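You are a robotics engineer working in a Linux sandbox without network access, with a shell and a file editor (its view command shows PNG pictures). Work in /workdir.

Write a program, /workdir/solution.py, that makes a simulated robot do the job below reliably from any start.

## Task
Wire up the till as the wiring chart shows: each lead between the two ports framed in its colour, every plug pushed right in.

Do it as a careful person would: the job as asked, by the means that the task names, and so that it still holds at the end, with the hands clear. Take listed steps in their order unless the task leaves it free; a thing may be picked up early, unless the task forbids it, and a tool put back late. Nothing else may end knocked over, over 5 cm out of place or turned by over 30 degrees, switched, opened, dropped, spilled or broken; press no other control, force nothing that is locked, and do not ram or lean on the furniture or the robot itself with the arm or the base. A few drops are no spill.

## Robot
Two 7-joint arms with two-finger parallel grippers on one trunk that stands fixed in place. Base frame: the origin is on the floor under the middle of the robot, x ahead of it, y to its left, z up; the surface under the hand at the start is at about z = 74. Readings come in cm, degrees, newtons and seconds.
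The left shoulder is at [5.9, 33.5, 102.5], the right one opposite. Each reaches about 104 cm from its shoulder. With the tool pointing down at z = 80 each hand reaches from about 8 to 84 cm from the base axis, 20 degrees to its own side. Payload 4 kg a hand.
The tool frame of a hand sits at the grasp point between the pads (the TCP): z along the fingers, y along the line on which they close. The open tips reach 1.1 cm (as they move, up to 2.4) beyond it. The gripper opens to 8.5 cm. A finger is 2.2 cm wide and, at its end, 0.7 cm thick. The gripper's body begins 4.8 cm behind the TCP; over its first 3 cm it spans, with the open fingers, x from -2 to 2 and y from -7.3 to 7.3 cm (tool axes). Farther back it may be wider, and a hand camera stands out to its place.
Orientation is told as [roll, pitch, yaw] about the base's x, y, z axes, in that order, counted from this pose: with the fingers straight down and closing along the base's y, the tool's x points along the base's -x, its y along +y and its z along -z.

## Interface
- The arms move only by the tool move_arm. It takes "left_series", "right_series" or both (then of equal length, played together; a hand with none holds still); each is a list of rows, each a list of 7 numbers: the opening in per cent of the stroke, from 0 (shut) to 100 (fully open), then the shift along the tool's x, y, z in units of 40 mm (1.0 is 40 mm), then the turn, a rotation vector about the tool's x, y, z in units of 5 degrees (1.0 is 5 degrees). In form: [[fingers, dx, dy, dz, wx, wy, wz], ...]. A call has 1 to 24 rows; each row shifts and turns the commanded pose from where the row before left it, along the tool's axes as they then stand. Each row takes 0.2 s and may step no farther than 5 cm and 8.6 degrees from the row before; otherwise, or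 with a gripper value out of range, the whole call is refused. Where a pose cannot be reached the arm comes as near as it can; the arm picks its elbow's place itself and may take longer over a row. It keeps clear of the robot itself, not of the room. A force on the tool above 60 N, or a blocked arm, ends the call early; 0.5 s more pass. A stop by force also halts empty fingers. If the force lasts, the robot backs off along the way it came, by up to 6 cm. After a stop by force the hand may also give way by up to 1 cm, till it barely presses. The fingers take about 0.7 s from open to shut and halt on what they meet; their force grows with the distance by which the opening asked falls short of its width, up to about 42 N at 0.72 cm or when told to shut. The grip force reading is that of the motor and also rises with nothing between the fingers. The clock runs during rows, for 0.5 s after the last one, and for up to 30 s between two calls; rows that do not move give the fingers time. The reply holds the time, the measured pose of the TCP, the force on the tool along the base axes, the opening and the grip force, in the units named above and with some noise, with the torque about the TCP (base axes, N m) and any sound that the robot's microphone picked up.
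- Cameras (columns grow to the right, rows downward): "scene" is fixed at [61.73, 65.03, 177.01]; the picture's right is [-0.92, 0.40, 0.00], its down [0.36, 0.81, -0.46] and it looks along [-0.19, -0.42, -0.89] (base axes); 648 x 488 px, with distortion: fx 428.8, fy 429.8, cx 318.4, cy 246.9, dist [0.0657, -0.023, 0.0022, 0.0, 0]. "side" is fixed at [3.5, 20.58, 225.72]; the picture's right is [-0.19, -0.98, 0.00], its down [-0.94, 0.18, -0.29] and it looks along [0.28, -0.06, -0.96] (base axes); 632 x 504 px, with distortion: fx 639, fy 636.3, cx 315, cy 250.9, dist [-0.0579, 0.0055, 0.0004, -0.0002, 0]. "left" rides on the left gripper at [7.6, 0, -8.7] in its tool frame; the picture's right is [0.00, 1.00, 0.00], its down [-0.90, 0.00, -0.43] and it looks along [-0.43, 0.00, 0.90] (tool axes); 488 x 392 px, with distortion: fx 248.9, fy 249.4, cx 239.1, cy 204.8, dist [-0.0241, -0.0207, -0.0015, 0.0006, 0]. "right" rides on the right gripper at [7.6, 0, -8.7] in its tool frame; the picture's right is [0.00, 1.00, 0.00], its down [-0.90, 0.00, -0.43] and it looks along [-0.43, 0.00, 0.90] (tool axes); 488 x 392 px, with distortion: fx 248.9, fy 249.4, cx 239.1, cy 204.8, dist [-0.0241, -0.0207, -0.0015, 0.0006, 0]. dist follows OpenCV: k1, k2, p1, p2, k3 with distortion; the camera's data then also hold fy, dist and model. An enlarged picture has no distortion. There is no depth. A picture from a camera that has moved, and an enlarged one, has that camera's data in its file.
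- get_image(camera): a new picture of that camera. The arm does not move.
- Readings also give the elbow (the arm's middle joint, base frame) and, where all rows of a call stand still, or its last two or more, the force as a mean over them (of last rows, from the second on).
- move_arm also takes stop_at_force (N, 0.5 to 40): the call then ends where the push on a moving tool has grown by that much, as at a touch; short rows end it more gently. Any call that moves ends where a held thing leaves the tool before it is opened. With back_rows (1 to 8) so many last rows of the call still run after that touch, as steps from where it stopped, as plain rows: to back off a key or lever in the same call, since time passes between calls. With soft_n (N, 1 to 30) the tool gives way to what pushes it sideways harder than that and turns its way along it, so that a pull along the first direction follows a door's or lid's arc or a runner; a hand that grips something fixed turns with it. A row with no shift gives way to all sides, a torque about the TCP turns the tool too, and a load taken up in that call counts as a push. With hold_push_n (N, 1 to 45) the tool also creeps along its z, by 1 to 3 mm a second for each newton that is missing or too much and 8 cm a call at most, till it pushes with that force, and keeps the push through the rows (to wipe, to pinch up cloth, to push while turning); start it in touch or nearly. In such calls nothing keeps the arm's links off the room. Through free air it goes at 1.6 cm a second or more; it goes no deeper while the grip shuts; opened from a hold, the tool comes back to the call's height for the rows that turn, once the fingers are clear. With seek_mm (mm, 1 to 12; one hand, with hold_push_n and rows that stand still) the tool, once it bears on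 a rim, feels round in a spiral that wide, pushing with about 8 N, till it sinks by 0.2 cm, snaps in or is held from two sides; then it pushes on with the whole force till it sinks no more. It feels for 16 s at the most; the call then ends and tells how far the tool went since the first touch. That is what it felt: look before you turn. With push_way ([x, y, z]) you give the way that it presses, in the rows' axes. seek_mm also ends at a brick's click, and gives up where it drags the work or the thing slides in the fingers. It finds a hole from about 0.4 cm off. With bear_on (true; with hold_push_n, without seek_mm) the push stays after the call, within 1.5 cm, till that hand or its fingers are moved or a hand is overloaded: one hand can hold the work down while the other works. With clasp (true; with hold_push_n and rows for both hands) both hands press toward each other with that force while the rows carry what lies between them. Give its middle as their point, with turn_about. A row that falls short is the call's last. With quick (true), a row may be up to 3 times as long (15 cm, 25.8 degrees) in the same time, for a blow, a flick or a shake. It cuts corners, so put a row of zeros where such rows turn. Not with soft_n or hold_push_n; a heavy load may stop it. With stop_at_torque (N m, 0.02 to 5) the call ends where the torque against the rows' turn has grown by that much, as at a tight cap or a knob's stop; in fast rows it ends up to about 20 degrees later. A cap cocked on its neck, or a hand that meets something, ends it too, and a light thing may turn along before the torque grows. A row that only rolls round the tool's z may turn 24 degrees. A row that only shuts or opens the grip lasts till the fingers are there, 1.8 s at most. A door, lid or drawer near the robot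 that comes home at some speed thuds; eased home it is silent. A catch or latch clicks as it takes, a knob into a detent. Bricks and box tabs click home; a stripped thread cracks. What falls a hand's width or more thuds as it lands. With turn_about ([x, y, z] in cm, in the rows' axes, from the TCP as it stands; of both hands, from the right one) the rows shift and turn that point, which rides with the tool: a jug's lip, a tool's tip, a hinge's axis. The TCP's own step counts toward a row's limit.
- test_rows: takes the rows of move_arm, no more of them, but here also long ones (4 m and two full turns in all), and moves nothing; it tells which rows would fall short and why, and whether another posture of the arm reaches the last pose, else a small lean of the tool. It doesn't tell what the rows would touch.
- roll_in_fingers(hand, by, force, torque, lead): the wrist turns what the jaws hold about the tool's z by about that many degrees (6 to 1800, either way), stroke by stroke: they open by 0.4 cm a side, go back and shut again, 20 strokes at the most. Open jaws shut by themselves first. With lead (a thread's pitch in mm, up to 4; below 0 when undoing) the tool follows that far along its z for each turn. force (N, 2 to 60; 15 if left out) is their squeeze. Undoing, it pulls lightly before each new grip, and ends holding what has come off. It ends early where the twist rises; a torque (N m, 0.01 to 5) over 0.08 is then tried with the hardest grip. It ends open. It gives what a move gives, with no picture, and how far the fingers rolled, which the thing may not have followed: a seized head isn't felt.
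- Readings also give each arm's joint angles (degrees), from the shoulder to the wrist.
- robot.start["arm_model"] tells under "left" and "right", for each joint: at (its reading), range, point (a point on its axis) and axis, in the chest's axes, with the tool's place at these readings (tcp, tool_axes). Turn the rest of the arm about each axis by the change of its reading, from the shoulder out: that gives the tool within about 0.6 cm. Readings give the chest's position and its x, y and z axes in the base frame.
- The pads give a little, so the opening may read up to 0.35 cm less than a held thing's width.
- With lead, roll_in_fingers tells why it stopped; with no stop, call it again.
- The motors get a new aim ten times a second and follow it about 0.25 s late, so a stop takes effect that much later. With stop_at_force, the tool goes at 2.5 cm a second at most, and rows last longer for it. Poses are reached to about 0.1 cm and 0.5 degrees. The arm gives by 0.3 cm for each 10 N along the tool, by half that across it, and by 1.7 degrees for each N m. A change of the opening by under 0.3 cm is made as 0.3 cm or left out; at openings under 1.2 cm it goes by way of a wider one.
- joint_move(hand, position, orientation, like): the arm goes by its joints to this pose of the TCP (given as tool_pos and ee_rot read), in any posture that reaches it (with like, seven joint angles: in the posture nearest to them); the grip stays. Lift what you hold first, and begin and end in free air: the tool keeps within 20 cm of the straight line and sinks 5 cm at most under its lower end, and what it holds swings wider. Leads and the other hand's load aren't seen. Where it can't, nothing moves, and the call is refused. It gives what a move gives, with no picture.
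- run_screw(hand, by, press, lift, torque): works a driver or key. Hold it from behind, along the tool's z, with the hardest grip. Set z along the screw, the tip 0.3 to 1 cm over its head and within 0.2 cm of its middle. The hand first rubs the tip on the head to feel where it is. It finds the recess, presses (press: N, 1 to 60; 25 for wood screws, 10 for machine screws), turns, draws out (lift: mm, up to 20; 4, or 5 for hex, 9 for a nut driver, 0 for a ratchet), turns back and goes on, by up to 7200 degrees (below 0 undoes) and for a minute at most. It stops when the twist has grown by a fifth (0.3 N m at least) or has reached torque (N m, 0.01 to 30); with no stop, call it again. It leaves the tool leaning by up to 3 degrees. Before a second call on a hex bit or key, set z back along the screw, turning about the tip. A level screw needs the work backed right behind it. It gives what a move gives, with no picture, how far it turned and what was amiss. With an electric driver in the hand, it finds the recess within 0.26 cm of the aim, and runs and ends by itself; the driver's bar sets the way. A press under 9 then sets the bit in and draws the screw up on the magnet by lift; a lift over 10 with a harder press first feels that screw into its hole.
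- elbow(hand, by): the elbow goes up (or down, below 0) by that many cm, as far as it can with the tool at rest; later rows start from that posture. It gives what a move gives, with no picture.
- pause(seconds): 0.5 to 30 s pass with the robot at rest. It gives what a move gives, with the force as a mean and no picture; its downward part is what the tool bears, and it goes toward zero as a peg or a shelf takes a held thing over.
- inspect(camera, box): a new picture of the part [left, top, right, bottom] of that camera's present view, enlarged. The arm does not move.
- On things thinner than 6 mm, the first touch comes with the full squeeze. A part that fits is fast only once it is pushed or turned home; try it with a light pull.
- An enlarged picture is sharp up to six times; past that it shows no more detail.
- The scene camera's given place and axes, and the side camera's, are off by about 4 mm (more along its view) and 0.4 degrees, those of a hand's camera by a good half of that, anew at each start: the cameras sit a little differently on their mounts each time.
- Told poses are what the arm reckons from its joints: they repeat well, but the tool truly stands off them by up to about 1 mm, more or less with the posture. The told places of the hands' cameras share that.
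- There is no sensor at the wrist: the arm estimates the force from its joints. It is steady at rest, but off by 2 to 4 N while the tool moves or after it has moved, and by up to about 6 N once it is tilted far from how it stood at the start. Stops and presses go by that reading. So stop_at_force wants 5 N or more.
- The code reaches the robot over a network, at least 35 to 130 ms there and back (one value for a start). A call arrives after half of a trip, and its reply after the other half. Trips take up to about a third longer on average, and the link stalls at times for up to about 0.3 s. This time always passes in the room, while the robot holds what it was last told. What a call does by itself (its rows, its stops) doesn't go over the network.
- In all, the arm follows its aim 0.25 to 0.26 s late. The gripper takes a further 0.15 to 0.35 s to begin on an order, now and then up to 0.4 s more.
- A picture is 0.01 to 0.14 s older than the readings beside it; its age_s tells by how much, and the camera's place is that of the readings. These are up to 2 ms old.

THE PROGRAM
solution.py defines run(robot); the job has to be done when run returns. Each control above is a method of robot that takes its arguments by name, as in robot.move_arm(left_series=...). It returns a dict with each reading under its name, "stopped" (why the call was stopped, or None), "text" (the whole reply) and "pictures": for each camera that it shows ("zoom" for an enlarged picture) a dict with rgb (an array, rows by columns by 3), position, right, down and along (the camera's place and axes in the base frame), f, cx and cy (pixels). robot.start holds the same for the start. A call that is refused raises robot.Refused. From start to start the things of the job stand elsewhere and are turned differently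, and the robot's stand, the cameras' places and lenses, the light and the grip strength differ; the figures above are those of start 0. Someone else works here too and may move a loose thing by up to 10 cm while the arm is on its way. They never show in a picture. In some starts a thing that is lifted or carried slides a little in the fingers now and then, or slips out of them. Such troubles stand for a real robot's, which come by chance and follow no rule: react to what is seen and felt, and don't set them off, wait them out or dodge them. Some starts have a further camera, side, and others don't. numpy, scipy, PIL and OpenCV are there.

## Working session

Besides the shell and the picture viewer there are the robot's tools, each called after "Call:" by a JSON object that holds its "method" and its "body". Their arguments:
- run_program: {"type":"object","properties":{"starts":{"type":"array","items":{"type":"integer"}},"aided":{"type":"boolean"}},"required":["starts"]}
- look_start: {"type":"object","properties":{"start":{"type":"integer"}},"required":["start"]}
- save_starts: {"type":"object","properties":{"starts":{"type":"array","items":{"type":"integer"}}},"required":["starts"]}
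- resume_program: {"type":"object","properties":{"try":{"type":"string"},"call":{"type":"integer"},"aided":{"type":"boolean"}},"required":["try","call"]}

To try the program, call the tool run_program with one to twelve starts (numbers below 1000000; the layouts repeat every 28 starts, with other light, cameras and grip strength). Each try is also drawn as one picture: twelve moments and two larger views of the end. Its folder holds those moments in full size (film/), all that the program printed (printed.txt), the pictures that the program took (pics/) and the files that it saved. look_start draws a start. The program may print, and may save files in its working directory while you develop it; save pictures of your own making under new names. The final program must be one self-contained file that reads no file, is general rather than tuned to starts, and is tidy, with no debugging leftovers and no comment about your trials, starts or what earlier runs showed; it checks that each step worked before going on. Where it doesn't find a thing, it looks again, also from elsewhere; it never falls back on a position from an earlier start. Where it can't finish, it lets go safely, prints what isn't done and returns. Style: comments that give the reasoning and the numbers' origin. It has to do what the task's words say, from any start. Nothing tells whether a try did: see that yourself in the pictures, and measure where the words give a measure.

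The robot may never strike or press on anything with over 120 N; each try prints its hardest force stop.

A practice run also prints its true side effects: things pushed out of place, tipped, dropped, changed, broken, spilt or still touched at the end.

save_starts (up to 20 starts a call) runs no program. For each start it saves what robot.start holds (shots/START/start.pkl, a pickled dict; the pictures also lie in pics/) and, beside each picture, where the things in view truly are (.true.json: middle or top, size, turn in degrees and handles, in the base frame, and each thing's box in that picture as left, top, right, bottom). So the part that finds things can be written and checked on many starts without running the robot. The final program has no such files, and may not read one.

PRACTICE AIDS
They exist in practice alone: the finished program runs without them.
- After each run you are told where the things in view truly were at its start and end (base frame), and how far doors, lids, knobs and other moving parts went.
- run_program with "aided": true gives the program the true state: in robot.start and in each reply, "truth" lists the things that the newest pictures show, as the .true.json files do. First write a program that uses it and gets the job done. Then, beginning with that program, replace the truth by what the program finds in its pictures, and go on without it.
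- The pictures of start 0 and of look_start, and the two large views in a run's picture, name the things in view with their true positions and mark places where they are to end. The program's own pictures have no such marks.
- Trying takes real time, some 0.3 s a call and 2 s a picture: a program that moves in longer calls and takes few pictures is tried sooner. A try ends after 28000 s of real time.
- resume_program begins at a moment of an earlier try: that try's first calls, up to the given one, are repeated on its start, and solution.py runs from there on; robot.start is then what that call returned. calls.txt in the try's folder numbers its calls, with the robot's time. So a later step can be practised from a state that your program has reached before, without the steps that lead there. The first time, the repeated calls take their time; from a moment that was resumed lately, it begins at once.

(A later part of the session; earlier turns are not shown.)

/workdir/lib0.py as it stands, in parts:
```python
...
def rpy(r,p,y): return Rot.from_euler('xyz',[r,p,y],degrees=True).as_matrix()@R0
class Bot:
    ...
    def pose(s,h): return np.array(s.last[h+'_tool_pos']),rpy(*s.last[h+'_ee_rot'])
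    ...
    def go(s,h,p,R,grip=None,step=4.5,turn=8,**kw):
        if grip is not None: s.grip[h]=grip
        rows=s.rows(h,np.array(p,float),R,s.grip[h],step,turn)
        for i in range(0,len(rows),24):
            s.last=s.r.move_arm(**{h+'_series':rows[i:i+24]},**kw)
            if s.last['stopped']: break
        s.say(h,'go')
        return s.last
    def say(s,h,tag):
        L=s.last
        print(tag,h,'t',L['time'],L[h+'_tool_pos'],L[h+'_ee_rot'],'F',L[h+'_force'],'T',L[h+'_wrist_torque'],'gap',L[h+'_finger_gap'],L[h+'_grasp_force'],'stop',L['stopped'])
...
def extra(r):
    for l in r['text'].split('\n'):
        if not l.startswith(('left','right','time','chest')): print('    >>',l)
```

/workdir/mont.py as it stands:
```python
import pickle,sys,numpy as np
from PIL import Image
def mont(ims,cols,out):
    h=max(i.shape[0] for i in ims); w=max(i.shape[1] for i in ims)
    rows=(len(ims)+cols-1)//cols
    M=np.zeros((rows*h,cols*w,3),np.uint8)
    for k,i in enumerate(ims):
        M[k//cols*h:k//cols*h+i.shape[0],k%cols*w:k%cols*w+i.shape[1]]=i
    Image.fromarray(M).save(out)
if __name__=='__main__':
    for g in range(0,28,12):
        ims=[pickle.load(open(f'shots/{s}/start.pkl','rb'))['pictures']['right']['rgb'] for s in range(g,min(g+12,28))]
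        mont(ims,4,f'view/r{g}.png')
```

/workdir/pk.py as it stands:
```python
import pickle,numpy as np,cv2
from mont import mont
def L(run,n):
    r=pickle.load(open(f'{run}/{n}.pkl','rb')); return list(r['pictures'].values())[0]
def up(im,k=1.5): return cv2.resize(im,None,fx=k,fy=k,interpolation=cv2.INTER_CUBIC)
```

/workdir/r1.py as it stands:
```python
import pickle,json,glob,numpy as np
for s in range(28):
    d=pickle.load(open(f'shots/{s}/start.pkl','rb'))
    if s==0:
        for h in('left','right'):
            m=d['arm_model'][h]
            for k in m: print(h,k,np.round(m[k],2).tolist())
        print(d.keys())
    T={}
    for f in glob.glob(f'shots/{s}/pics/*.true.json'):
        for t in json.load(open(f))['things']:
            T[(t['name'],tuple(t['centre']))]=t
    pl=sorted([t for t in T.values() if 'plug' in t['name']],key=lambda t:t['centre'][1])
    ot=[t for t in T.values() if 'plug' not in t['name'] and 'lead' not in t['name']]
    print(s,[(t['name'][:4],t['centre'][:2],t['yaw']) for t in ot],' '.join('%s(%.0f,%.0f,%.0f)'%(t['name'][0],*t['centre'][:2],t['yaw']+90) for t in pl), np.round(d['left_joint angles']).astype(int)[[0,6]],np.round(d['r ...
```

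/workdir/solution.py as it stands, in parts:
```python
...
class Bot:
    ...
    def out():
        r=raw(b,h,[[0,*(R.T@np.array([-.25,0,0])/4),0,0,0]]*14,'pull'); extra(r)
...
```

```bash
cd /workdir; sed -i 's/for k in m: print(h,k,np.round(m\[k\],2).tolist())/print({k:m[k] for k in m if k not in ("at","range","point","axis")})/' r1.py; python r1.py
```

```text
{'slides': [False, False, False, False, False, False, False], 'tcp': [42.77, 16.86, 10.53], 'tool_axes': [[-1.0, -0.0006, -0.0026], [-0.0006, 1.0, -0.0021], [0.0026, -0.0021, -1.0]]}
{'slides': [False, False, False, False, False, False, False], 'tcp': [43.72, -14.21, 7.61], 'tool_axes': [[-1.0, 0.0005, -0.0001], [0.0005, 1.0, 0.0001], [0.0001, 0.0001, -1.0]]}
dict_keys(['stopped', 'text', 'time', 'left_tool_pos', 'left_ee_rot', 'left_force', 'left_wrist_torque', 'left_finger_gap', 'left_grasp_force', 'left_joint angles', 'left_elbow', 'right_tool_pos', 'right_ee_rot', 'right_force', 'right_wrist_torque', 'right_finger_gap', 'right_grasp_force', 'right_joint angles', 'right_elbow', 'chest position', 'chest axes', 'pictures', 'arm_model'])
0 [('card', [63.0, -20.5], -90.0)] w(49,-37,4) w(49,-27,4) g(49,-21,4) g(49,-11,4) r(49,-2,-6) r(50,8,-6) y(43,11,3) y(42,20,5) b(43,28,27) b(39,37,27) [ -8 146] [  1 144]
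1 [('rece', [60.4, 12.1], -88.0)] w(49,-45,-8) w(51,-35,-8) g(35,-20,-28) r(50,-17,17) g(40,-11,-26) r(47,-8,16) y(47,3,21) y(42,12,23) b(42,20,-18) b(45,30,-18) [ 35 133] [119 135]
2 [('card', [68.0, -15.5], -90.0)] w(54,-33,34) w(48,-24,34) g(56,-18,18) g(53,-8,18) r(53,-0,9) y(44,7,-10) r(51,10,8) y(45,17,-10) b(49,23,-11) b(51,32,-11) [-34 143] [  5 139]
3 [('card', [67.4, -15.5], -90.0)] w(53,-38,11) w(51,-28,11) g(52,-18,-18) g(55,-9,-18) y(44,6,-22) r(54,11,3) y(48,15,-21) r(52,22,1) b(52,37,-3) b(52,47,-3) [-15 156] [  2 138]
4 [('rece', [65.2, 23.7], -92.0)] w(44,-36,-23) w(52,-29,-23) g(50,-22,24) g(46,-13,23) r(53,-5,10) y(46,0,-16) r(51,5,7) y(49,10,-16) b(45,28,-16) b(48,38,-16) [-20 138] [ -6 143]
5 [('card', [68.0, -15.5], -90.0)] w(50,-23,-25) g(46,-15,2) w(54,-14,-22) r(55,-7,37) g(45,-5,1) r(49,1,34) y(56,15,15) y(53,25,15) b(51,37,30) b(46,45,30) [-23 148] [ -2 143]
6 [('rece', [55.9, 18.9], -89.0)] w(43,-38,-13) w(44,-28,-14) g(40,-24,8) g(43,-14,2) r(44,-10,-2) r(44,-0,-2) y(39,5,-6) y(40,15,-6) b(39,22,-38) b(46,30,-38) [  0 146] [-29 143]
7 [('rece', [66.6, 18.6], -93.0)] w(51,-48,9) w(50,-38,9) g(52,-16,-16) r(52,-11,-7) g(54,-6,-16) r(53,-1,-7) y(48,8,2) y(48,18,2) b(54,25,-2) b(54,35,-2) [  6 141] [-31 139]
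8 [('card', [68.0, -15.5], -90.0)] w(53,-35,8) w(52,-25,8) g(51,-21,-3) g(52,-11,-3) r(51,-2,-2) r(51,8,-2) y(53,16,6) y(52,26,6) b(49,32,-4) b(50,42,-4) [  6 161] [  5 145]
9 [('rece', [66.6, 28.4], -86.0)] w(50,-38,-35) w(55,-30,-35) g(48,-13,10) g(46,-3,10) r(53,4,0) r(53,14,0) y(46,15,-7) y(47,25,-7) b(49,38,-5) b(50,48,-5) [-44 147] [-11 144]
10 [('rece', [71.3, 14.0], -92.0)] w(55,-48,1) w(55,-38,0) g(58,-34,25) g(54,-24,25) r(57,-6,-11) y(60,-0,20) r(59,4,-6) y(56,9,23) b(48,16,-6) b(50,26,-6) [ 16 142] [115 137]
11 [('card', [68.0, -25.5], -90.0)] w(42,-41,-17) w(45,-32,-17) g(48,-15,22) r(53,-9,-11) g(44,-6,22) y(52,-3,5) r(55,1,-11) y(51,7,5) b(51,25,30) b(46,34,30) [  4 144] [-22 145]
12 [('rece', [73.0, 23.5], -90.0)] w(45,-27,-29) w(50,-18,-30) g(50,-11,9) r(56,-6,3) g(48,-2,10) r(56,4,3) y(56,14,-8) b(59,18,2) y(57,24,-8) b(57,28,-8) [-16 134] [-35 139]
13 [('rece', [63.0, 23.5], -90.0)] w(44,-28,-27) g(42,-19,-19) w(49,-19,-27) g(45,-9,-19) r(50,4,-12) y(42,9,-16) r(52,14,-12) y(45,19,-16) b(41,30,-8) b(43,40,-8) [ -6 162] [-28 144]
14 [] w(64,-45,25) w(60,-36,25) g(58,-16,-5) r(64,-11,9) g(59,-6,2) r(60,-2,8) y(60,4,8) y(58,14,8) b(65,27,21) b(61,37,21) [  5 151] [-14 148]
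15 [('rece', [68.0, 28.5], -90.0)] w(49,-35,8) w(48,-25,8) g(44,-13,-8) g(45,-3,-8) r(56,3,14) r(54,13,14) y(54,21,-1) y(54,31,-1) b(51,38,13) b(48,47,13) [-28 149] [-14 142]
16 [('pric', [73.0, -30.3], -90.0)] w(46,-28,-3) g(58,-21,14) w(47,-18,-3) g(55,-11,14) r(57,-6,-11) r(59,3,-11) y(58,12,-21) y(62,22,-21) b(56,31,-2) b(56,41,-2) [  2 144] [-28 145]
17 [('card', [68.0, -20.5], -90.0)] w(46,-34,22) w(42,-25,22) g(52,-24,33) g(47,-15,33) r(51,-4,-32) y(45,2,21) r(56,5,-32) y(42,11,21) b(41,17,-10) b(43,27,-10) [ -5 156] [-22 143]
18 [('pric', [63.0, -30.3], -90.0)] w(37,-34,-18) w(40,-26,-20) g(49,-25,31) g(44,-16,31) r(43,-6,-31) r(48,2,-31) y(48,11,-7) y(49,21,-7) b(46,31,12) b(44,41,12) [-26 142] [-33 138]
19 [('rece', [57.2, 18.0], -94.0)] w(44,-47,25) w(40,-38,25) g(40,-28,-22) g(43,-19,-21) r(44,-12,11) r(43,-2,13) y(42,4,14) y(39,14,14) b(36,20,-27) b(40,29,-27) [ 14 142] [-32 145]
20 [('pric', [68.0, -35.3], -90.0)] w(48,-39,37) w(42,-31,37) g(49,-15,5) r(50,-9,-2) g(51,-5,4) r(51,1,-2) y(52,11,-23) y(56,20,-23) b(45,22,-2) b(45,32,-2) [  8 151] [-48 143]
21 [('pric', [68.0, -25.3], -90.0)] w(53,-34,-4) w(54,-24,-4) g(47,-11,-25) g(56,-5,-32) r(54,0,-2) y(54,5,28) r(54,10,-2) y(48,16,31) b(48,22,-2) b(49,32,-2) [-10 151] [-12 146]
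22 [('rece', [70.5, 13.5], -87.0)] w(56,-48,2) w(56,-38,2) g(48,-18,-21) r(62,-15,8) g(52,-10,-20) r(60,-5,7) y(56,2,-1) b(54,8,-1) y(56,12,-1) b(54,18,0) [ -2 138] [118 136]
23 [('rece', [65.8, 29.0], -91.0)] w(46,-24,16) g(56,-18,9) w(43,-14,18) g(54,-8,9) r(52,1,-21) r(55,11,-19) y(46,15,5) y(45,25,-5) b(50,34,25) b(45,42,30) [-31 147] [  6 142]
24 [('rece', [65.5, 18.1], -92.0)] w(48,-41,-10) w(49,-31,-10) g(44,-14,-12) g(46,-4,-12) r(54,0,3) y(50,5,-14) r(52,11,4) y(54,15,-20) b(46,20,-10) b(47,30,-8) [  0 141] [-20 145]
25 [('card', [58.0, -20.5], -90.0)] w(41,-41,-17) w(44,-32,-17) g(42,-20,21) g(39,-11,21) r(44,-4,-6) y(45,2,7) r(46,6,-1) y(43,11,8) b(44,34,35) b(38,42,35) [ -5 154] [-18 144]
26 [('pric', [70.2, -31.5], -93.0)] w(52,-36,-21) w(56,-26,-21) g(50,-13,1) r(57,-8,18) g(51,-3,0) r(52,2,9) y(53,12,4) y(52,22,4) b(58,30,-2) b(59,40,-2) [  0 156] [-32 140]
27 [('rece', [66.4, 28.0], -89.0)] w(44,-32,-33) w(49,-24,-35) g(52,-16,25) g(48,-7,18) r(52,-0,-9) y(46,6,-30) r(52,11,-4) y(52,14,-35) b(50,33,15) b(48,42,15) [-39 144] [  2 145]
```

```bash
cd /workdir; cat runs/005_start0/pics/$(ls runs/005_start0/pics | grep json | tail -2 | head -1); echo; ls runs/005_start0/pics | tail; cat lib0.py > solution.py; cat >> solution.py <<'E'
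def longrow(p0,R0,p,R,g=50):
    return [float(v) for v in [g,*(R0.T@(np.array(p)-p0)/4),*(np.degrees(Rot.from_matrix(R0.T@R).as_rotvec())/5)]]
def run(robot):
    b=Bot(robot)
    for h,sg in (('right',-1),('left',1)):
        try:
            b.last=robot.joint_move(hand=h,position=[45,sg*22,106],orientation=[0,0,0],like=[-10,20,-10,80,5,85,150])
            print(h,b.last['time'],b.last[h+'_joint angles'],b.last[h+'_elbow'],b.last[h+'_tool_pos'],b.last[h+'_ee_rot']); extra(b.last)
        except robot.Refused as e: print('refused',e)
    b.go('left',[42,45,100],rpy(0,0,0)); print(b.last['left_joint angles'],b.last['left_elbow'])
    h='right'
    b.go(h,[48,-22,92],rpy(0,-15,0)); print(b.last[h+'_joint angles'],b.last[h+'_elbow'])
    p0,R0=b.pose(h); shown=0
    for x in (30,36,44,54,66):
        for y in (-50,-38,-25,-10,5,18):
            s=''
            for yaw in (-70,-50,-30,0,30,50,70):
                R=rpy(0,-15,yaw)
                r=robot.test_rows(right_series=[longrow(p0,R0,[x,y,83],R),longrow(np.array([x,y,83]),R,[x,y,76.7],R)])
                t=r['text']
                ok='short' not in t or 'No row' in t
                if shown<2 or (shown<4 and not ok): print(x,y,yaw,{k:v for k,v in r.items() if k!='pictures'}); shown+=1
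                s+='%4d:%s'%(yaw,'ok' if ok else '--')
            print(x,y,s)
E
```

```text
{"position": [40.49, 0.02, 86.95], "right": [-0.0021, 1.0, 0.0018], "down": [0.7582, 0.0004, 0.652], "along": [0.652, 0.0027, -0.7582], "f": 733.8, "cx": 249.1, "cy": -0.7, "age_s": 0.035}
056_right.json
056_right.png
058_zoom.json
058_zoom.png
062_right.json
062_right.png
063_zoom.json
063_zoom.png
064_scene.json
064_scene.png
```

Call:
{"method": "run_program", "body": {"starts": [1]}}

```text
start 1: the program ran to its end; ended at 43 s after 214 calls; force stops 0; side effects: none; picture: runs/010_start1/film.png
truly, at the start (base frame, cm): yellow lead middle [33.1, 2.3, 74.4]; yellow plug middle [47.0, 3.2, 74.5], turned -69.0 degrees; yellow plug middle [42.3, 11.8, 74.5], turned -67.0 degrees; blue lead middle [31.2, 29.1, 74.3]; blue plug middle [41.8, 20.4, 74.7], turned -108.0 degrees; blue plug middle [44.9, 29.9, 74.7], turned -108.0 degrees; green lead middle [26.4, -8.7, 74.4]; green plug middle [39.6, -10.6, 74.5], turned -116.0 degrees; green plug middle [34.9, -19.5, 74.5], turned -118.0 degrees; red lead middle [35.7, -13.3, 74.4]; red plug middle [46.9, -7.6, 74.6], turned -74.0 degrees; red plug middle [49.8, -17.2, 74.6], turned -73.0 degrees; white lead middle [37.5, -38.1, 74.3]; white plug middle [50.7, -34.9, 74.6], turned -98.0 degrees; white plug middle [49.3, -44.8, 74.6], turned -98.0 degrees; receipt printer middle [60.4, 12.1, 79.9], turned -88.0 degrees
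truly, at the end (base frame, cm): yellow lead middle [33.1, 2.3, 74.4]; yellow plug middle [47.0, 3.2, 74.5], turned -69.0 degrees; yellow plug middle [42.3, 11.8, 74.5], turned -67.0 degrees; blue lead middle [31.2, 29.1, 74.3]; blue plug middle [41.8, 20.4, 74.7], turned -108.0 degrees; blue plug middle [44.9, 29.9, 74.7], turned -108.0 degrees; green lead middle [26.4, -8.7, 74.4]; green plug middle [39.6, -10.6, 74.5], turned -116.0 degrees; green plug middle [34.9, -19.5, 74.5], turned -118.0 degrees; red lead middle [35.7, -13.3, 74.4]; red plug middle [46.9, -7.6, 74.6], turned -74.0 degrees; red plug middle [49.8, -17.2, 74.6], turned -73.0 degrees; white lead middle [37.5, -38.1, 74.3]; white plug middle [50.7, -34.9, 74.6], turned -98.0 degrees; white plug middle [49.3, -44.8, 74.6], turned -98.0 degrees; till middle [61.5, -10.5, 86.0], turned -90.0 degrees
 4.3 cm and 0.0 degrees; no clear posture reaches the last pose from here; it does with the tool turned by [-4.0, 14.0, -3.0] degrees about the base axes)', 'right hand would fall short': 'row 2 (row 2: joint 4 at its end (1 is at the shoulder); short by 4.3 cm and 0.0 degrees; no clear posture reaches the last pose from here; it does with the tool turned by [-4.0, 14.0, -3.0] degrees about the base axes)'}
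30 -50 50 {'stopped': None, 'text': 'right hand would fall short: row 1, 2 (row 1: joint 6, 7 at its end (1 is at the shoulder); short by 1.4 cm and 2.0 degrees; another posture of the arm reaches the last pose)', 'right hand would fall short': 'row 1, 2 (row 1: joint 6, 7 at its end (1 is at the shoulder); short by 1.4 cm and 2.0 degrees; another posture of the arm reaches the last pose)'}
30 -50  -70:ok -50:-- -30:--   0:ok  30:ok  50:--  70:--
30 -38  -70:-- -50:-- -30:--   0:--  30:--  50:--  70:ok
30 -25  -70:ok -50:ok -30:--   0:--  30:--  50:--  70:--
30 -10  -70:ok -50:ok -30:ok   0:ok  30:ok  50:ok  70:ok
30 5  -70:ok -50:ok -30:ok   0:ok  30:ok  50:ok  70:ok
30 18  -70:ok -50:ok -30:ok   0:ok  30:ok  50:ok  70:ok
36 -50  -70:ok -50:ok -30:ok   0:ok  30:ok  50:--  70:--
36 -38  -70:ok -50:ok -30:ok   0:--  30:ok  50:ok  70:--
36 -25  -70:ok -50:ok -30:ok   0:ok  30:ok  50:ok  70:ok
36 -10  -70:ok -50:ok -30:ok   0:ok  30:ok  50:ok  70:ok
36 5  -70:ok -50:ok -30:ok   0:ok  30:ok  50:ok  70:ok
36 18  -70:ok -50:ok -30:ok   0:ok  30:ok  50:ok  70:ok
44 -50  -70:ok -50:ok -30:ok   0:ok  30:ok  50:--  70:--
44 -38  -70:ok -50:ok -30:ok   0:ok  30:ok  50:ok  70:--
44 -25  -70:ok -50:ok -30:ok   0:ok  30:ok  50:ok  70:ok
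44 -10  -70:ok -50:ok -30:ok   0:ok  30:ok  50:ok  70:ok
44 5  -70:ok -50:ok -30:ok   0:ok  30:ok  50:ok  70:ok
44 18  -70:ok -50:ok -30:ok   0:ok  30:ok  50:ok  70:ok
54 -50  -70:ok -50:ok -30:ok   0:ok  30:ok  50:--  70:--
54 -38  -70:ok -50:ok -30:ok   0:ok  30:ok  50:--  70:--
54 -25  -70:ok -50:ok -30:ok   0:ok  30:ok  50:ok  70:--
54 -10  -70:ok -50:ok -30:ok   0:ok  30:ok  50:ok  70:ok
54 5  -70:ok -50:ok -30:ok   0:ok  30:ok  50:ok  70:ok
54 18  -70:-- -50:ok -30:ok   0:ok  30:ok  50:ok  70:ok
66 -50  -70:ok -50:ok -30:ok   0:ok  30:--  50:--  70:--
66 -38  -70:ok -50:ok -30:ok   0:ok  30:ok  50:--  70:--
66 -25  -70:ok -50:ok -30:ok   0:ok  30:ok  50:--  70:--
66 -10  -70:ok -50:ok -30:ok   0:ok  30:ok  50:ok  70:--
66 5  -70:ok -50:ok -30:ok   0:ok  30:ok  50:ok  70:--
66 18  -70:-- -50:-- -30:--   0:ok  30:ok  50:ok  70:--
```

```bash
cd /workdir; head -8 runs/010_start1/printed.txt | cut -c1-500
```

```text
right 6.1 [0.1, 14.7, -20.4, 87.9, 5.2, 78.3, 159.3] [16.49, -33.59, 143.19] [45.0, -22.0, 105.96] [0.0, 0.0, 0.1]
left 8.5 [-0.7, 14.8, -21.2, 87.8, 5.3, 78.5, 159.1] [16.51, 33.7, 143.2] [45.03, 22.0, 106.02] [-0.1, 0.0, -0.1]
go left t 10.7 [41.92, 45.01, 100.02] [-0.3, -0.1, -0.1] F [-2.6, -1.1, -0.1] T [0.1, -0.37, 0.13] gap 8.51 0.0 stop None
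[-64.1, 23.5, -62.7, 99.7, 21.8, 70.3, 175.9] [12.3, 48.01, 141.32]
go right t 12.3 [48.01, -22.02, 91.97] [-0.1, -14.9, -0.3] F [-0.6, -1.4, 0.7] T [0.16, -0.22, 0.06] gap 8.51 0.0 stop None
[4.2, 18.1, -17.1, 114.1, 18.0, 35.8, 146.4] [18.9, -32.6, 142.51]
30 -50 -70 {'stopped': None, 'text': 'every row is in reach', 'every row is in reach': ''}
30 -50 -50 {'stopped': None, 'text': 'right hand would fall short: row 2 (row 2: joint 4 at its end (1 is at the shoulder); short by 4.9 cm and 0.0 degrees; no clear posture reaches the last pose from here; it does with the tool turned by [-9.0, 11.0, -4.0] degrees about the base axes)', 'right hand would fall short': 'row 2 (row 2: joint 4 at its end (1 is at the shoulder); short by 4.9 cm and 0.0 degrees; no clear posture reaches the last pose from here; it does with the tool turned by [-9.0, 
```

```bash
mkdir -p /workdir/src; cd /workdir; cat > src/a_vision.py <<'E'
"""Wire up the till: five leads, ten plugs, each into a port framed in its colour.

Lengths are in cm, angles in degrees and forces in N; places are in the base frame.
"""
from dataclasses import dataclass, field

import cv2
import numpy as np
from scipy import ndimage
from scipy.spatial.transform import Rotation

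# ---------------------------------------------------------------- the things


@dataclass(frozen=True)
class Kind:
    """A lead's plug and the socket that takes it."""
    width: float    # of the plug's body, as it lies
    height: float
    tip: float      # length of the metal part
    socket: tuple   # half width and half height of the grey line round the socket
    round: bool


# Sizes of the parts, measured in enlarged pictures.
KINDS = {
    'white': Kind(1.3, 1.3, 1.0, (0.355, 0.355), True),
    'red': Kind(1.2, 1.2, 1.4, (0.255, 0.255), True),
    'green': Kind(1.8, 1.1, 0.9, (0.69, 0.315), False),
    'blue': Kind(1.7, 1.4, 1.3, (0.68, 0.49), False),
    'yellow': Kind(1.8, 1.1, 0.9, (0.69, 0.315), False),
}
BODY = 3.2          # length of every plug's body
ROUNDING = 0.2      # radius of its edges
SLEEVE = 1.0        # length of the cone between body and cord
FRAME = (1.4, 1.1)  # half width and half height of a port's frame, to the middle of the line
PORT_HEIGHT = 4.0   # of every socket's middle over the table
UP = np.array([0.0, 0.0, 1.0])


def turned(roll, pitch, yaw):
    return Rotation.from_euler('xyz', [roll, pitch, yaw], degrees=True).as_matrix()


def heading(yaw):
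    return np.array([np.cos(np.radians(yaw)), np.sin(np.radians(yaw)), 0.0])


def wrapped(angle):
    return (angle + 180.0) % 360.0 - 180.0


def placed(pose, points):
    """Points of a thing in the base frame; a pose is [x, y, z, roll, pitch, yaw]."""
    return np.asarray(points) @ turned(*pose[3:]).T + pose[:3]


# ---------------------------------------------------------------- pictures


class View:
    """A picture with its camera. `shift` corrects the camera's told place."""

    def __init__(self, picture, shift=0.0):
        self.rgb = np.asarray(picture['rgb'], np.float32)
        self.origin = np.asarray(picture['position'], float) + shift
        self.axes = np.array([picture['right'], picture['down'], picture['along']], float)
        self.focal = np.array([picture['f'], picture.get('fy', picture['f'])], float)
        self.centre = np.array([picture['cx'], picture['cy']], float)
        self.dist = picture.get('dist')

    def project(self, points):
        """Pixels of points; those behind the camera or far aside get -1000."""
        local = (np.asarray(points) - self.origin) @ self.axes.T
        depth = np.maximum(local[..., 2], 1e-3)
        x, y = local[..., 0] / depth, local[..., 1] / depth
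        r2 = x * x + y * y
        if self.dist is not None:
            k1, k2, p1, p2 = self.dist[:4]
            gain = 1 + k1 * r2 + k2 * r2 * r2
            x, y = (x * gain + 2 * p1 * x * y + p2 * (r2 + 2 * x * x),
                    y * gain + 2 * p2 * x * y + p1 * (r2 + 2 * y * y))
        pixels = np.stack([x, y], -1) * self.focal + self.centre
        # The lens model folds back on itself well outside the picture's corners.
        return np.where((r2 < 2.5)[..., None], pixels, -1000.0)

    def scale(self, points):
        """Pixels to the cm at these points."""
        return self.focal[0] / ((np.asarray(points) - self.origin) @ self.axes[2])

    def shows(self, pixels, margin=1):
        rows, columns = self.rgb.shape[:2]
        u, v = pixels[..., 0], pixels[..., 1]
        return (u >= margin) & (u < columns - 1 - margin) & (v >= margin) & (v < rows - 1 - margin)


def read(image, pixels):
    """The image's values at fractional pixels, 0 outside it."""
    return ndimage.map_coordinates(image, [pixels[..., 1], pixels[..., 0]], order=1)


def fit(view, pose, slack, outline, locate, reaches):
    """Move a thing's pose till its outline lies on what the picture shows.

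    outline(pose) gives points of the thing, the way across the line at each (in the picture)
    and how far out from the point the line lies. locate(pixels, ways, scales, reach) tells by
    how many pixels the line is really off, or nan. `slack` tells how far each of the pose's six
    numbers is likely to be off; 0 holds it. Returns the pose and, for each point, whether it
    was found within 0.04 cm of its place.
    """
    prior, slack = np.array(pose, float), np.asarray(slack, float)
    pose, free = prior.copy(), np.flatnonzero(slack)
    for reach in reaches:
        points, ways, radii = outline(pose)
        scales = view.scale(placed(pose, points))
        pixels = view.project(placed(pose, points)) + ways * (radii * scales)[:, None]
        offsets = locate(pixels, ways, scales, reach)
        found = np.isfinite(offsets) & view.shows(pixels, 2)
        seen = (pixels * ways).sum(1) + np.where(found, offsets, 0.0)

        def misses(trial):
            there = placed(trial, points)
            return (seen - (view.project(there) * ways).sum(1)) / scales - radii * view.scale(there) / scales

        for step in range(8):
            miss = misses(pose)
            slope = np.stack([(miss - misses(pose + 1e-3 * np.eye(6)[i])) / 1e-3 for i in free], 1)
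            # Cauchy weights, narrowed step by step, so that stray edges lose their say.
            width = max(0.02, reach * 0.6 ** step)
            weight = found / (1 + (miss / width) ** 2) / 0.04 ** 2
            pull = slack[free] ** -2.0
            pose[free] += np.linalg.solve(slope.T @ (slope * weight[:, None]) + np.diag(pull),
                                          slope.T @ (weight * miss) + pull * (prior - pose)[free])
    return pose, found & (np.abs(misses(pose)) < 0.04)


def across(view, pose, points, tangents):
    """Unit vectors in the picture, square to the lines through these points."""
    run = view.project(placed(pose, points + 0.01 * tangents)) - view.project(placed(pose, points))
    return run[:, ::-1] * [1, -1] / (np.linalg.norm(run, axis=1, keepdims=True) + 1e-9)


def peaks(response, least):
    """A `locate` for fit(): the strongest response(pixels, ways, scales) within reach."""
    def locate(pixels, ways, scales, reach):
        spacing = reach * scales / 20
        steps = np.arange(-20, 21) * spacing[:, None]
        profile = response(pixels[:, None] + steps[..., None] * ways[:, None], ways[:, None], scales[:, None])
        best = profile.argmax(1)
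        inner = np.clip(best, 1, 39)
        before, top, after = (profile[np.arange(len(best)), inner + k] for k in (-1, 0, 1))
        between = 0.5 * (before - after) / np.minimum(before - 2 * top + after, -1e-9)
        return np.where((best == inner) & (top > least), (inner - 20 + between) * spacing, np.nan)
    return locate


def falling(image):
    """Response to an edge where the image falls, going outward."""
    smooth = cv2.GaussianBlur(image, (0, 0), 1.0)
    return lambda pixels, ways, scales: read(smooth, pixels - ways) - read(smooth, pixels + ways)


def ridge(image, scale):
    """Response to a light line up to 0.2 cm wide: how far it stands over both its sides."""
    smooth = cv2.GaussianBlur(image, (0, 0), max(0.5, 0.045 * scale))

    def response(pixels, ways, scales):
        aside = ways * np.maximum(0.17 * scales, 2.0)[..., None]
        left, middle, right = (read(smooth, pixels + k * aside) for k in (-1, 0, 1))
        return middle - (left + right) / 2, np.abs(left - right) / 2
    return response


# ---------------------------------------------------------------- colours


def table_colour(view, table):
    """The table's colour in this picture: most of what lies short of the devices is table."""
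    x, y = np.meshgrid(np.arange(-4.0, 14.0, 0.5), np.arange(-20.0, 20.0, 0.5))
    pixels = view.project(np.stack([x + view.origin[0], y + view.origin[1], 0 * x + table], -1))
    u, v = pixels[view.shows(pixels)].astype(int).T
    colours = view.rgb[v, u]
    return np.median(colours[colours[:, 1] > 0.6 * np.percentile(colours[:, 1], 80)], axis=0)


def tints(rgb, white):
    """Red and blue over green, as logarithms, against a reference colour.

    Taking them against the table's colour cancels the camera's colour cast and exposure.
    The 8 keeps the grain of dark pixels from passing for colour.
    """
    logs = np.log((rgb + 8.0) / (white + 8.0))
    return logs[..., 0] - logs[..., 1], logs[..., 2] - logs[..., 1]


def lead_colours(view, white):
    """For each lead, an image that is about 1 where a pixel has its colour and 0 elsewhere.

    Tints of the leads against the table (red, blue): white -0.08, 0.17; red 0.84, 0.13;
    green -0.91, -0.27; blue -0.48, 0.71; yellow 0.08, -1.0.
    """
    rgb = cv2.GaussianBlur(view.rgb, (0, 0), 0.8)
    red, blue = tints(rgb, white)
    light = (rgb / white).max(-1)
    scores = {
        'white': np.minimum((blue - 0.3 * red) / 0.19, (light - 0.45) / 0.4),
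        'red': red / 0.84,
        'green': (-red - 1.2 * np.maximum(blue, 0)) / 0.9,
        'blue': np.minimum(-red / 0.4, blue / 0.75),
        'yellow': -blue - 0.5 * np.maximum(-red, 0),
    }
    coloured = np.max([scores[c] for c in scores if c != 'white'], axis=0)
    scores['white'] = np.minimum(scores['white'], 2.0 - 4.0 * ndimage.maximum_filter(coloured, 3))
    # The devices and the gripper are nearly black, whatever they mirror.
    lit = np.clip((light - 0.15) / 0.1, 0, 1)
    return {colour: np.clip(score, 0, 1) * lit for colour, score in scores.items()}


# ---------------------------------------------------------------- ports
# A port's pose: its middle on the device's face, with x pointing into the device.


def rectangle(half_width, half_height, count):
    """Points and tangents on the four sides, `count` to a side, corners left out."""
    t = np.linspace(-0.75, 0.75, count)
    zero, one = 0 * t, 0 * t + 1
    points = [np.stack([zero, t * half_width, s * one * half_height], 1) for s in (1, -1)]
    points += [np.stack([zero, s * one * half_width, t * half_height], 1) for s in (1, -1)]
    return np.concatenate(points), np.repeat([[0.0, 1.0, 0.0], [0.0, 0.0, 1.0]], 2 * count, axis=0)


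def socket_line(kind):
    if not kind.round:
        return rectangle(*kind.socket, 8)
    angle = np.linspace(0, 2 * np.pi, 32, endpoint=False)
    cos, sin = np.cos(angle), np.sin(angle)
    return kind.socket[0] * np.stack([0 * cos, cos, sin], 1), np.stack([0 * cos, -sin, cos], 1)


def line_match(view, response, pose, lines, shifts):
    """How well each point of the lines lies on a light line, for each shift of the pose."""
    points, tangents = lines
    there = placed(pose, points)
    rise, lopsided = response(view.project(there + shifts[:, None]),
                              across(view, pose, points, tangents), view.scale(there))
    return np.maximum(rise - lopsided, 0)


def frame_colour(view, pose, white):
    """The colour of a frame, from what its line adds to the face around it."""
    def mean(grow):
        pixels = view.project(placed(pose, rectangle(FRAME[0] + grow, FRAME[1] + grow, 8)[0]))
        return np.median([read(view.rgb[..., c], pixels) for c in range(3)], axis=1)
    added = np.maximum(mean(0.0) - 0.7 * mean(-0.35), 0) / white
    typical = {'white': (1, 1.1, 1.3), 'red': (1, 0.15, 0.1), 'green': (0.2, 1, 0.45),
               'blue': (0.05, 0.3, 1), 'yellow': (1, 0.85, 0)}
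    return max(typical, key=lambda c: added @ typical[c] / np.linalg.norm(typical[c]))


def find_frames(view, table, white, x_range, y_range):
    """Rough poses and scores of the port frames in a region, the clearest first.

    All ports are at one height, so a frame is tried at each place on that level, at several
    turns. Its score is that of its weakest side, which lettering and keys can't fake.
    """
    value = view.rgb.max(-1) / white.max()
    x, y = np.meshgrid(np.arange(*x_range, 0.15), np.arange(*y_range, 0.1), indexing='ij')
    places = np.stack([x, y, 0 * x + table + PORT_HEIGHT], -1)
    pixels = view.project(places)
    # A frame stands on a dark face, and the lightest pixel near its middle is on its line.
    dark = read(cv2.blur(value, (9, 9)), pixels) < 0.55
    best, turn = np.zeros(x.shape), np.zeros(x.shape)
    for strip in np.array_split(np.arange(x.shape[1]), max(1, x.shape[1] // 60)):
        where = np.zeros(x.shape, bool)
        where[:, strip] = (dark & view.shows(pixels, 5))[:, strip]
        if not where.any():
            continue
        middle = places[where].mean(0)
        response = ridge(value, view.scale(middle))
        for yaw in range(-24, 25, 8):
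            match = line_match(view, response, np.r_[middle, 0, 0, yaw], rectangle(*FRAME, 4), places[where] - middle)
            score = np.sqrt(match).reshape(-1, 4, 4).mean(2).min(1)
            turn[where] = np.where(score > best[where], yaw, turn[where])
            best[where] = np.maximum(score, best[where])
    # Frames are 3 cm wide, so two of them are never nearer than that.
    tops = (best == ndimage.maximum_filter(best, (41, 55))) & (best > 0.08)
    order = np.argsort(-best[tops])
    return [(np.r_[place, 0, 0, yaw], score) for place, yaw, score
            in zip(places[tops][order], turn[tops][order], best[tops][order])]


def fit_port(view, pose, kind, slack, part=1.0, search=(0.6, 0.5)):
    """A port's exact pose from an enlarged picture, and the share of its lines that was seen.

    `part` below 1 uses the socket and only the middle of the frame's top and bottom, which is
    what shows between the fingers. Without a kind, the frame alone is used.
    """
    points, tangents = rectangle(*FRAME, 12)
    if part < 1:
        points, tangents = points[:24] * [1, part, 1], tangents[:24]
    if kind:
        points, tangents = (np.concatenate(pair) for pair in zip((points, tangents), socket_line(kind)))
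    value = view.rgb.max(-1)
    value = value / (np.median(read(value, view.project(placed(pose, points)))) + 30)
    response = ridge(value, view.scale(pose[:3]))
    depth, side = np.meshgrid(np.arange(-search[0], search[0], 0.06), np.arange(-search[1], search[1], 0.04))
    shifts = np.stack([depth.ravel(), side.ravel(), 0 * side.ravel()], 1) @ turned(*pose[3:]).T
    match = np.sqrt(line_match(view, response, pose, (points, tangents), shifts)).mean(1)
    start = pose + np.r_[shifts[match.argmax()], 0, 0, 0]

    def lines(pixels, ways, scales):
        rise, lopsided = response(pixels, ways, scales)
        return np.where(rise > lopsided, rise, np.minimum(rise, 0.02))

    pose, seen = fit(view, start, slack, lambda p: (points, across(view, p, points, tangents), np.zeros(len(points))),
                     peaks(lines, 0.04), (0.25, 0.12, 0.08))
    return pose, seen.mean()
E
cat > o1.py <<'E'
import sys,time; sys.path.insert(0,'src')
from a_vision import *
from pk import *
np.set_printoptions(precision=2,suppress=True,linewidth=170)
for s in (5,6,9,14,30,43,53,57):
    for h,yr in (('right',(-58,12)),('left',(-12,55))):
        v=View(L(f'runs/008_start{s}',f'{h}_s')); w=table_colour(v,74); t=time.time()
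        fr=find_frames(v,74,w,(42,76),yr)
        print(s,h,w,'%.1fs'%(time.time()-t),' '.join('%s(%.1f,%.1f,%d|%.2f)'%(frame_colour(v,p,w)[0],p[0],p[1],p[5],sc) for p,sc in sorted(fr,key=lambda a:a[0][1])))
E
python o1.py
```

```text
5 right [155. 144. 122.] 2.0s w(59.4,-34.5,-24|0.56) w(61.2,-25.5,0|0.30) w(61.2,-15.8,0|0.22) w(61.0,-6.4,0|0.41) w(64.8,-1.2,-16|0.15) w(61.2,-0.9,0|0.23) w(61.2,4.6,0|0.19) w(64.9,8.7,-16|0.14) w(61.2,10.0,0|0.23)
5 left [169. 152. 128.] 1.8s w(61.5,-6.1,0|0.27) w(61.6,-0.8,0|0.16) w(61.5,4.8,0|0.11) w(61.5,10.4,0|0.14) w(65.4,12.8,-24|0.08) y(61.3,15.8,0|0.27) w(61.2,28.1,0|0.11) w(58.6,40.0,0|0.32)
6 right [181. 177. 155.] 3.1s w(51.1,-45.8,-8|0.32) r(51.3,-35.7,0|0.21) g(51.3,-25.8,0|0.24) w(51.4,-16.1,0|0.30) r(51.3,-10.6,0|0.21) w(51.4,-4.9,0|0.12) w(51.4,0.6,0|0.22) w(51.4,6.2,0|0.29)
6 left [211. 202. 181.] 1.9s w(51.1,-10.3,0|0.17) w(51.1,-4.8,0|0.14) w(51.1,0.6,0|0.17) y(51.1,6.1,0|0.19) b(49.0,18.6,0|0.10) y(50.7,30.7,8|0.37)
9 right [183.  175.  153.5] 1.3s w(61.8,-35.6,0|0.37) w(65.2,-26.4,16|0.14) r(61.9,-25.8,0|0.26) w(61.9,-15.8,0|0.20) w(60.4,-6.1,0|0.38) w(64.3,-0.6,-16|0.12) w(60.4,-0.5,0|0.24) w(60.3,5.0,0|0.17) w(63.9,9.8,-24|0.10) w(60.3,10.8,0|0.23)
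9 left [209. 191. 169.] 1.5s w(60.3,-6.4,0|0.31) w(63.9,-4.0,8|0.10) w(60.1,-0.9,0|0.22) w(60.0,4.7,0|0.21) w(59.8,10.3,0|0.22) w(63.6,12.7,-24|0.11) w(59.7,15.8,0|0.36) w(60.4,27.7,8|0.20) w(61.6,40.8,0|0.36) w(64.9,44.0,-16|0.14)
14 right [143. 132. 106.] 0.9s w(69.7,-44.9,8|0.30) w(69.7,-34.9,0|0.10) w(70.3,-25.3,8|0.16) w(69.4,-15.7,-8|0.35) w(73.5,-14.4,24|0.12) w(69.0,-10.4,0|0.15) w(68.7,-4.9,0|0.16) w(68.2,0.5,0|0.19) w(67.9,5.8,0|0.34) w(72.9,6.6,0|0.10)
14 left [183. 169. 137.] 0.7s w(69.6,-10.5,8|0.17) w(69.1,-5.0,8|0.10) w(68.8,0.3,8|0.11) w(68.5,5.9,8|0.32) w(71.1,18.0,8|0.09) w(70.6,29.9,8|0.35) w(75.0,31.3,16|0.11)
30 right [189. 178. 158.] 1.2s w(58.9,-35.5,0|0.43) w(61.8,-25.2,0|0.26) w(68.8,-17.6,0|0.09) w(61.8,-15.4,0|0.28) w(60.4,-5.6,0|0.47) w(64.3,-4.0,-8|0.13) w(60.3,-0.1,0|0.22) w(63.7,3.0,16|0.11) w(60.1,5.4,0|0.21) w(64.0,8.5,0|0.15) w(60.1,11.0,0|0.25)
30 left [194. 185. 166.] 1.6s w(59.5,-5.6,0|0.30) w(59.5,-0.3,0|0.19) w(63.0,0.6,16|0.09) w(59.2,5.3,0|0.17) w(62.8,6.6,24|0.09) w(59.2,10.6,8|0.19) w(63.0,13.1,-16|0.11) w(59.2,16.0,8|0.29) w(61.0,28.1,0|0.22) y(60.1,40.3,16|0.35)
43 right [169. 138. 114.] 1.1s w(59.2,-35.1,-16|0.54) w(58.3,-25.9,0|0.28) w(61.3,-15.6,0|0.21) w(64.9,-14.0,-24|0.13) w(61.5,-6.1,0|0.45) w(64.8,-3.2,-16|0.10) w(61.3,-0.7,0|0.28) w(61.3,4.8,0|0.18) w(61.3,10.3,0|0.17) w(65.4,10.9,24|0.12)
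43 left [177.  163.5 144. ] 1.4s w(61.3,-5.7,0|0.37) w(65.2,-2.9,0|0.08) w(61.3,-0.3,0|0.23) w(65.1,0.5,16|0.08) w(61.2,5.2,0|0.20) b(64.6,9.4,-24|0.08) w(61.2,10.6,0|0.16) w(65.2,13.2,-24|0.11) w(61.3,16.0,0|0.33) w(61.3,28.4,0|0.16) w(60.9,41.6,-8|0.30)
53 right [139.  131.5 114. ] 1.5s w(51.3,-39.9,0|0.48) r(51.3,-30.2,0|0.32) w(51.3,-20.5,0|0.28) w(50.7,-10.9,0|0.34) w(50.8,-5.4,0|0.22) w(51.0,0.1,0|0.25) w(51.1,5.6,0|0.24)
53 left [173. 155. 133.] 1.9s w(50.5,-10.8,0|0.12) w(50.5,-5.2,0|0.20) w(50.5,0.4,0|0.17) b(50.7,5.8,0|0.18) y(51.0,11.2,0|0.25) b(49.6,23.2,0|0.17) y(48.9,36.3,8|0.26)
57 right [131.5 122.  107. ] 1.6s w(56.7,-49.7,0|0.24) w(56.5,-39.9,0|0.13) w(56.5,-30.2,0|0.15) w(55.0,-21.2,0|0.33) r(55.0,-15.8,0|0.15) w(55.0,-10.3,0|0.19) w(55.0,-4.9,0|0.16) y(55.0,0.5,0|0.25) w(58.3,4.3,-8|0.10)
57 left [161.  154.5 141. ] 1.2s w(54.9,-10.2,0|0.21) w(54.9,-4.7,0|0.25) w(54.9,0.7,0|0.38) w(53.8,11.9,0|0.25) w(56.4,26.3,0|0.47)
```

```bash
cd /workdir; cat > o2.py <<'E'
import sys,time; sys.path.insert(0,'src')
from a_vision import *
from pk import *
np.set_printoptions(precision=3,suppress=True,linewidth=170)
w=np.array([169,160,135.])
for n,c in zip('bat_a bat_b price_a price_b card_a card_b tw_a tr_a tg_a tg_b tb_a ty_a print_a print_b scan_a scan_b'.split(),'white white red red green green white red green green blue yellow blue blue yellow yellow'.split()):
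    v=View(L('runs/004_start0',n))
    d=v.axes.T@np.r_[(np.array([244,196])-v.centre)/v.focal,1]; P=v.origin+d*(78-v.origin[2])/d[2]
    fr=find_frames(v,74,w,(P[0]-5,P[0]+5),(P[1]-3,P[1]+3))
    t=time.time(); p,q=fit_port(v,fr[0][0],KINDS[c],(1,1,1,0,0,10)); 
    p2,q2=fit_port(v,fr[0][0],KINDS[c],(1,1,1,0,0,10),part=.5); 
    print(n,'%.1fs'%(time.time()-t),v.origin,frame_colour(v,p,w),p[[0,1,2,5]],round(q,2),(p2-p)[[0,1,2,5]],round(q2,2))
v=View(L('runs/005_start0','atz'))
print(fit_port(v,np.array([56.5,0,78,0,0,0.]),KINDS['green'],(1,1,1,0,0,10),part=.5))
E
python o2.py
```

```text
bat_a 0.0s [ 39.43 -38.57  86.76] white [ 61.188 -41.044  77.899  -4.366] 0.39 [-0.512  0.066  0.234 -4.603] 0.43
bat_b 0.0s [ 37.5  -32.49  86.74] white [ 60.227 -40.385  78.057  26.569] 0.25 [-0.412  0.141  0.147 -4.289] 0.23
price_a 0.1s [ 39.42 -29.36  86.62] red [ 54.551 -30.687  78.474   0.719] 1.0 [-0.01  -0.     0.005 -0.502] 1.0Traceback (most recent call last):
  File "/workdir/o2.py", line 10, in <module>
    t=time.time(); p,q=fit_port(v,fr[0][0],KINDS[c],(1,1,1,0,0,10));
                                  ~~^^^
IndexError: list index out of range
```

```bash
cd /workdir; cat >> src/a_vision.py <<'E'


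# ---------------------------------------------------------------- fingers

CHECK_OPENING = 50  # per cent, at which the fingers serve as a target for the camera
PAD = 1.1           # half a finger's width
PAD_THICKNESS = 0.7
TIP_AT_CHECK = 2.2  # of the finger tips beyond the TCP at that opening


def camera_error(view, tool, gap):
    """How far a hand's camera sits from its told place, in the tool's axes, or None.

    The fingers are where the joints say, so whatever shift puts their outline on the picture is
    the camera's. Their inner faces and tips stand dark against the table.
    """
    t = np.linspace(0, 1, 10)[:, None]
    points, tangents = [], []
    for side in (1, -1):
        y = side * gap / 2
        for start, end in (([PAD, y + side * 0.55, TIP_AT_CHECK], [PAD, y + side * 0.15, TIP_AT_CHECK]),
                           ([0.7, y, TIP_AT_CHECK], [-0.4, y, TIP_AT_CHECK]),
                           ([-PAD, y, TIP_AT_CHECK - 0.8], [-PAD, y, TIP_AT_CHECK - 2.2])):
            points.append(start + t * np.subtract(end, start))
            tangents.append(0 * t + side * np.subtract(end, start))
    points, tangents = np.concatenate(points), np.concatenate(tangents)
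    ways = across(view, tool, points, tangents)
    darkness = -np.log(view.rgb[..., 0] + 40)
    edge = falling(darkness)
    # The mount is off by a few mm, which is many pixels here: try a grid first.
    grid = np.mgrid[-0.7:0.71:0.05, -0.7:0.71:0.05, -0.6:0.61:0.15].reshape(3, -1).T @ view.axes
    pixels = view.project(placed(tool, points) + grid[:, None])
    contrast = read(darkness, pixels - 4 * ways) - read(darkness, pixels + 4 * ways)
    start = tool + np.r_[grid[np.clip(contrast, 0, 0.25).mean(1).argmax()], 0, 0, 0]
    pose, seen = fit(view, start, (1, 1, 1, 0, 0, 0), lambda p: (points, ways, np.zeros(len(points))),
                     peaks(edge, 0.04), (0.15, 0.08))
    view.dbg = view.project(placed(pose, points)), seen
    if seen.reshape(6, -1).mean(1).min() < 0.3 or seen.mean() < 0.6:
        return None
    return (tool - pose)[:3] @ turned(*tool[3:])
E
cat > o3.py <<'E'
import sys,time; sys.path.insert(0,'src')
import a_vision as A
from a_vision import *
from pk import *
np.set_printoptions(precision=3,suppress=True,linewidth=170)
ims=[];E=[]
def toolpose(v):
    # tool axes from camera axes
    C=np.array([[0,1,0],[-.9020,0,-.4317],[-.4317,0,.9020]]); R=v.axes.T@C
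    return R
for s in (5,6,9,14,30,43,53,57):
    for h in ('right','left'):
        run=f'runs/008_start{s}'
        st=pickle.load(open(f'{run}/{h}_state.pkl','rb')); v=View(L(run,f'{h}_f'))
        R=turned(*st[h+'_ee_rot'])@np.diag([-1.,1,-1])
        tool=np.r_[st[h+'_tool_pos'],Rotation.from_matrix(R).as_euler('xyz',degrees=True)]
        e=camera_error(v,tool,st[h+'_finger_gap'])
        im=up(v.rgb.astype(np.uint8),1)
        for p,ok in zip(*v.dbg): cv2.circle(im,tuple(int(round(x)) for x in p),1,(0,255,0) if ok else (255,0,0),-1)
        ims.append(im)
        print(s,h,st[h+'_finger_gap'],e,v.dbg[1].mean().round(2),(v.origin-tool[:3])@R,(v.axes@R)[2],end=' ')
        if e is None: print(); continue
        E.append(e)
        Rs=toolpose(View(L(run,f'{h}_s'))); v=View(L(run,f'{h}_s'),Rs@e); w=table_colour(v,74); zs=[]
        fr=find_frames(v,74,w,(42,76),(-58,55))
        for k in range(3):
            z=View(L(run,f'{h}_s{k}'),Rs@e)
            for p,sc in fr:
                if z.shows(z.project(p[:3]),30):
                    p,q=fit_port(z,p,None,(1,1,1,0,0,10))
                    if q>.8: zs.append(p[2])
        print(np.round(zs,2))
print(np.mean(E,0),np.std(E,0))
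mont(ims[:8],4,'view/a.png')
E
python o3.py
```

```text
5 right 4.23 None 0.2 [ 7.547 -0.006 -8.693] [-0.431 -0.001  0.902] 
5 left 4.32 None 0.22 [ 7.514 -0.026 -8.71 ] [-0.431 -0.001  0.902] 
6 right 4.28 None 0.22 [ 7.566 -0.011 -8.718] [-0.433 -0.     0.902] 
6 left 4.23 None 0.12 [ 7.598 -0.018 -8.72 ] [-0.432  0.     0.902] 
9 right 4.25 None 0.25 [ 7.585  0.017 -8.695] [-0.431  0.002  0.903] 
9 left 4.28 None 0.32 [ 7.583  0.012 -8.703] [-0.431  0.002  0.902] 
14 right 4.25 None 0.2 [ 7.566  0.009 -8.688] [-0.429 -0.     0.903] 
14 left 4.32 None 0.22 [ 7.584  0.019 -8.69 ] [-0.43   0.     0.903] 
30 right 4.28 None 0.28 [ 7.635 -0.01  -8.681] [-0.43  -0.001  0.903] 
30 left 4.23 None 0.27 [ 7.6   -0.007 -8.729] [-0.43   0.     0.903] 
43 right 4.25 None 0.37 [ 7.545 -0.037 -8.724] [-0.432  0.002  0.902] 
43 left 4.25 None 0.2 [ 7.554 -0.03  -8.698] [-0.432  0.001  0.902] 
53 right 4.24 None 0.2 [ 7.574 -0.017 -8.669] [-0.43   0.001  0.903] 
53 left 4.32 None 0.15 [ 7.596  0.012 -8.685] [-0.429  0.     0.903] 
57 right 4.26 None 0.25 [ 7.575 -0.018 -8.687] [-0.431 -0.     0.903] 
57 left 4.26 None 0.15 [ 7.574 -0.013 -8.717] [-0.43   0.001  0.903] 
nan nan
numpy/_core/fromnumeric.py:3860: RuntimeWarning: Mean of empty slice.
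  return _methods._mean(a, axis=axis, dtype=dtype,
numpy/_core/_methods.py:144: RuntimeWarning: invalid value encountered in scalar divide
  ret = ret.dtype.type(ret / rcount)
numpy/_core/_methods.py:222: RuntimeWarning: Degrees of freedom <= 0 for slice
  ret = _var(a, axis=axis, dtype=dtype, out=out, ddof=ddof,
numpy/_core/_methods.py:180: RuntimeWarning: invalid value encountered in divide
  arrmean = um.true_divide(arrmean, div, out=arrmean,
numpy/_core/_methods.py:214: RuntimeWarning: invalid value encountered in scalar divide
  ret = ret.dtype.type(ret / rcount)
```

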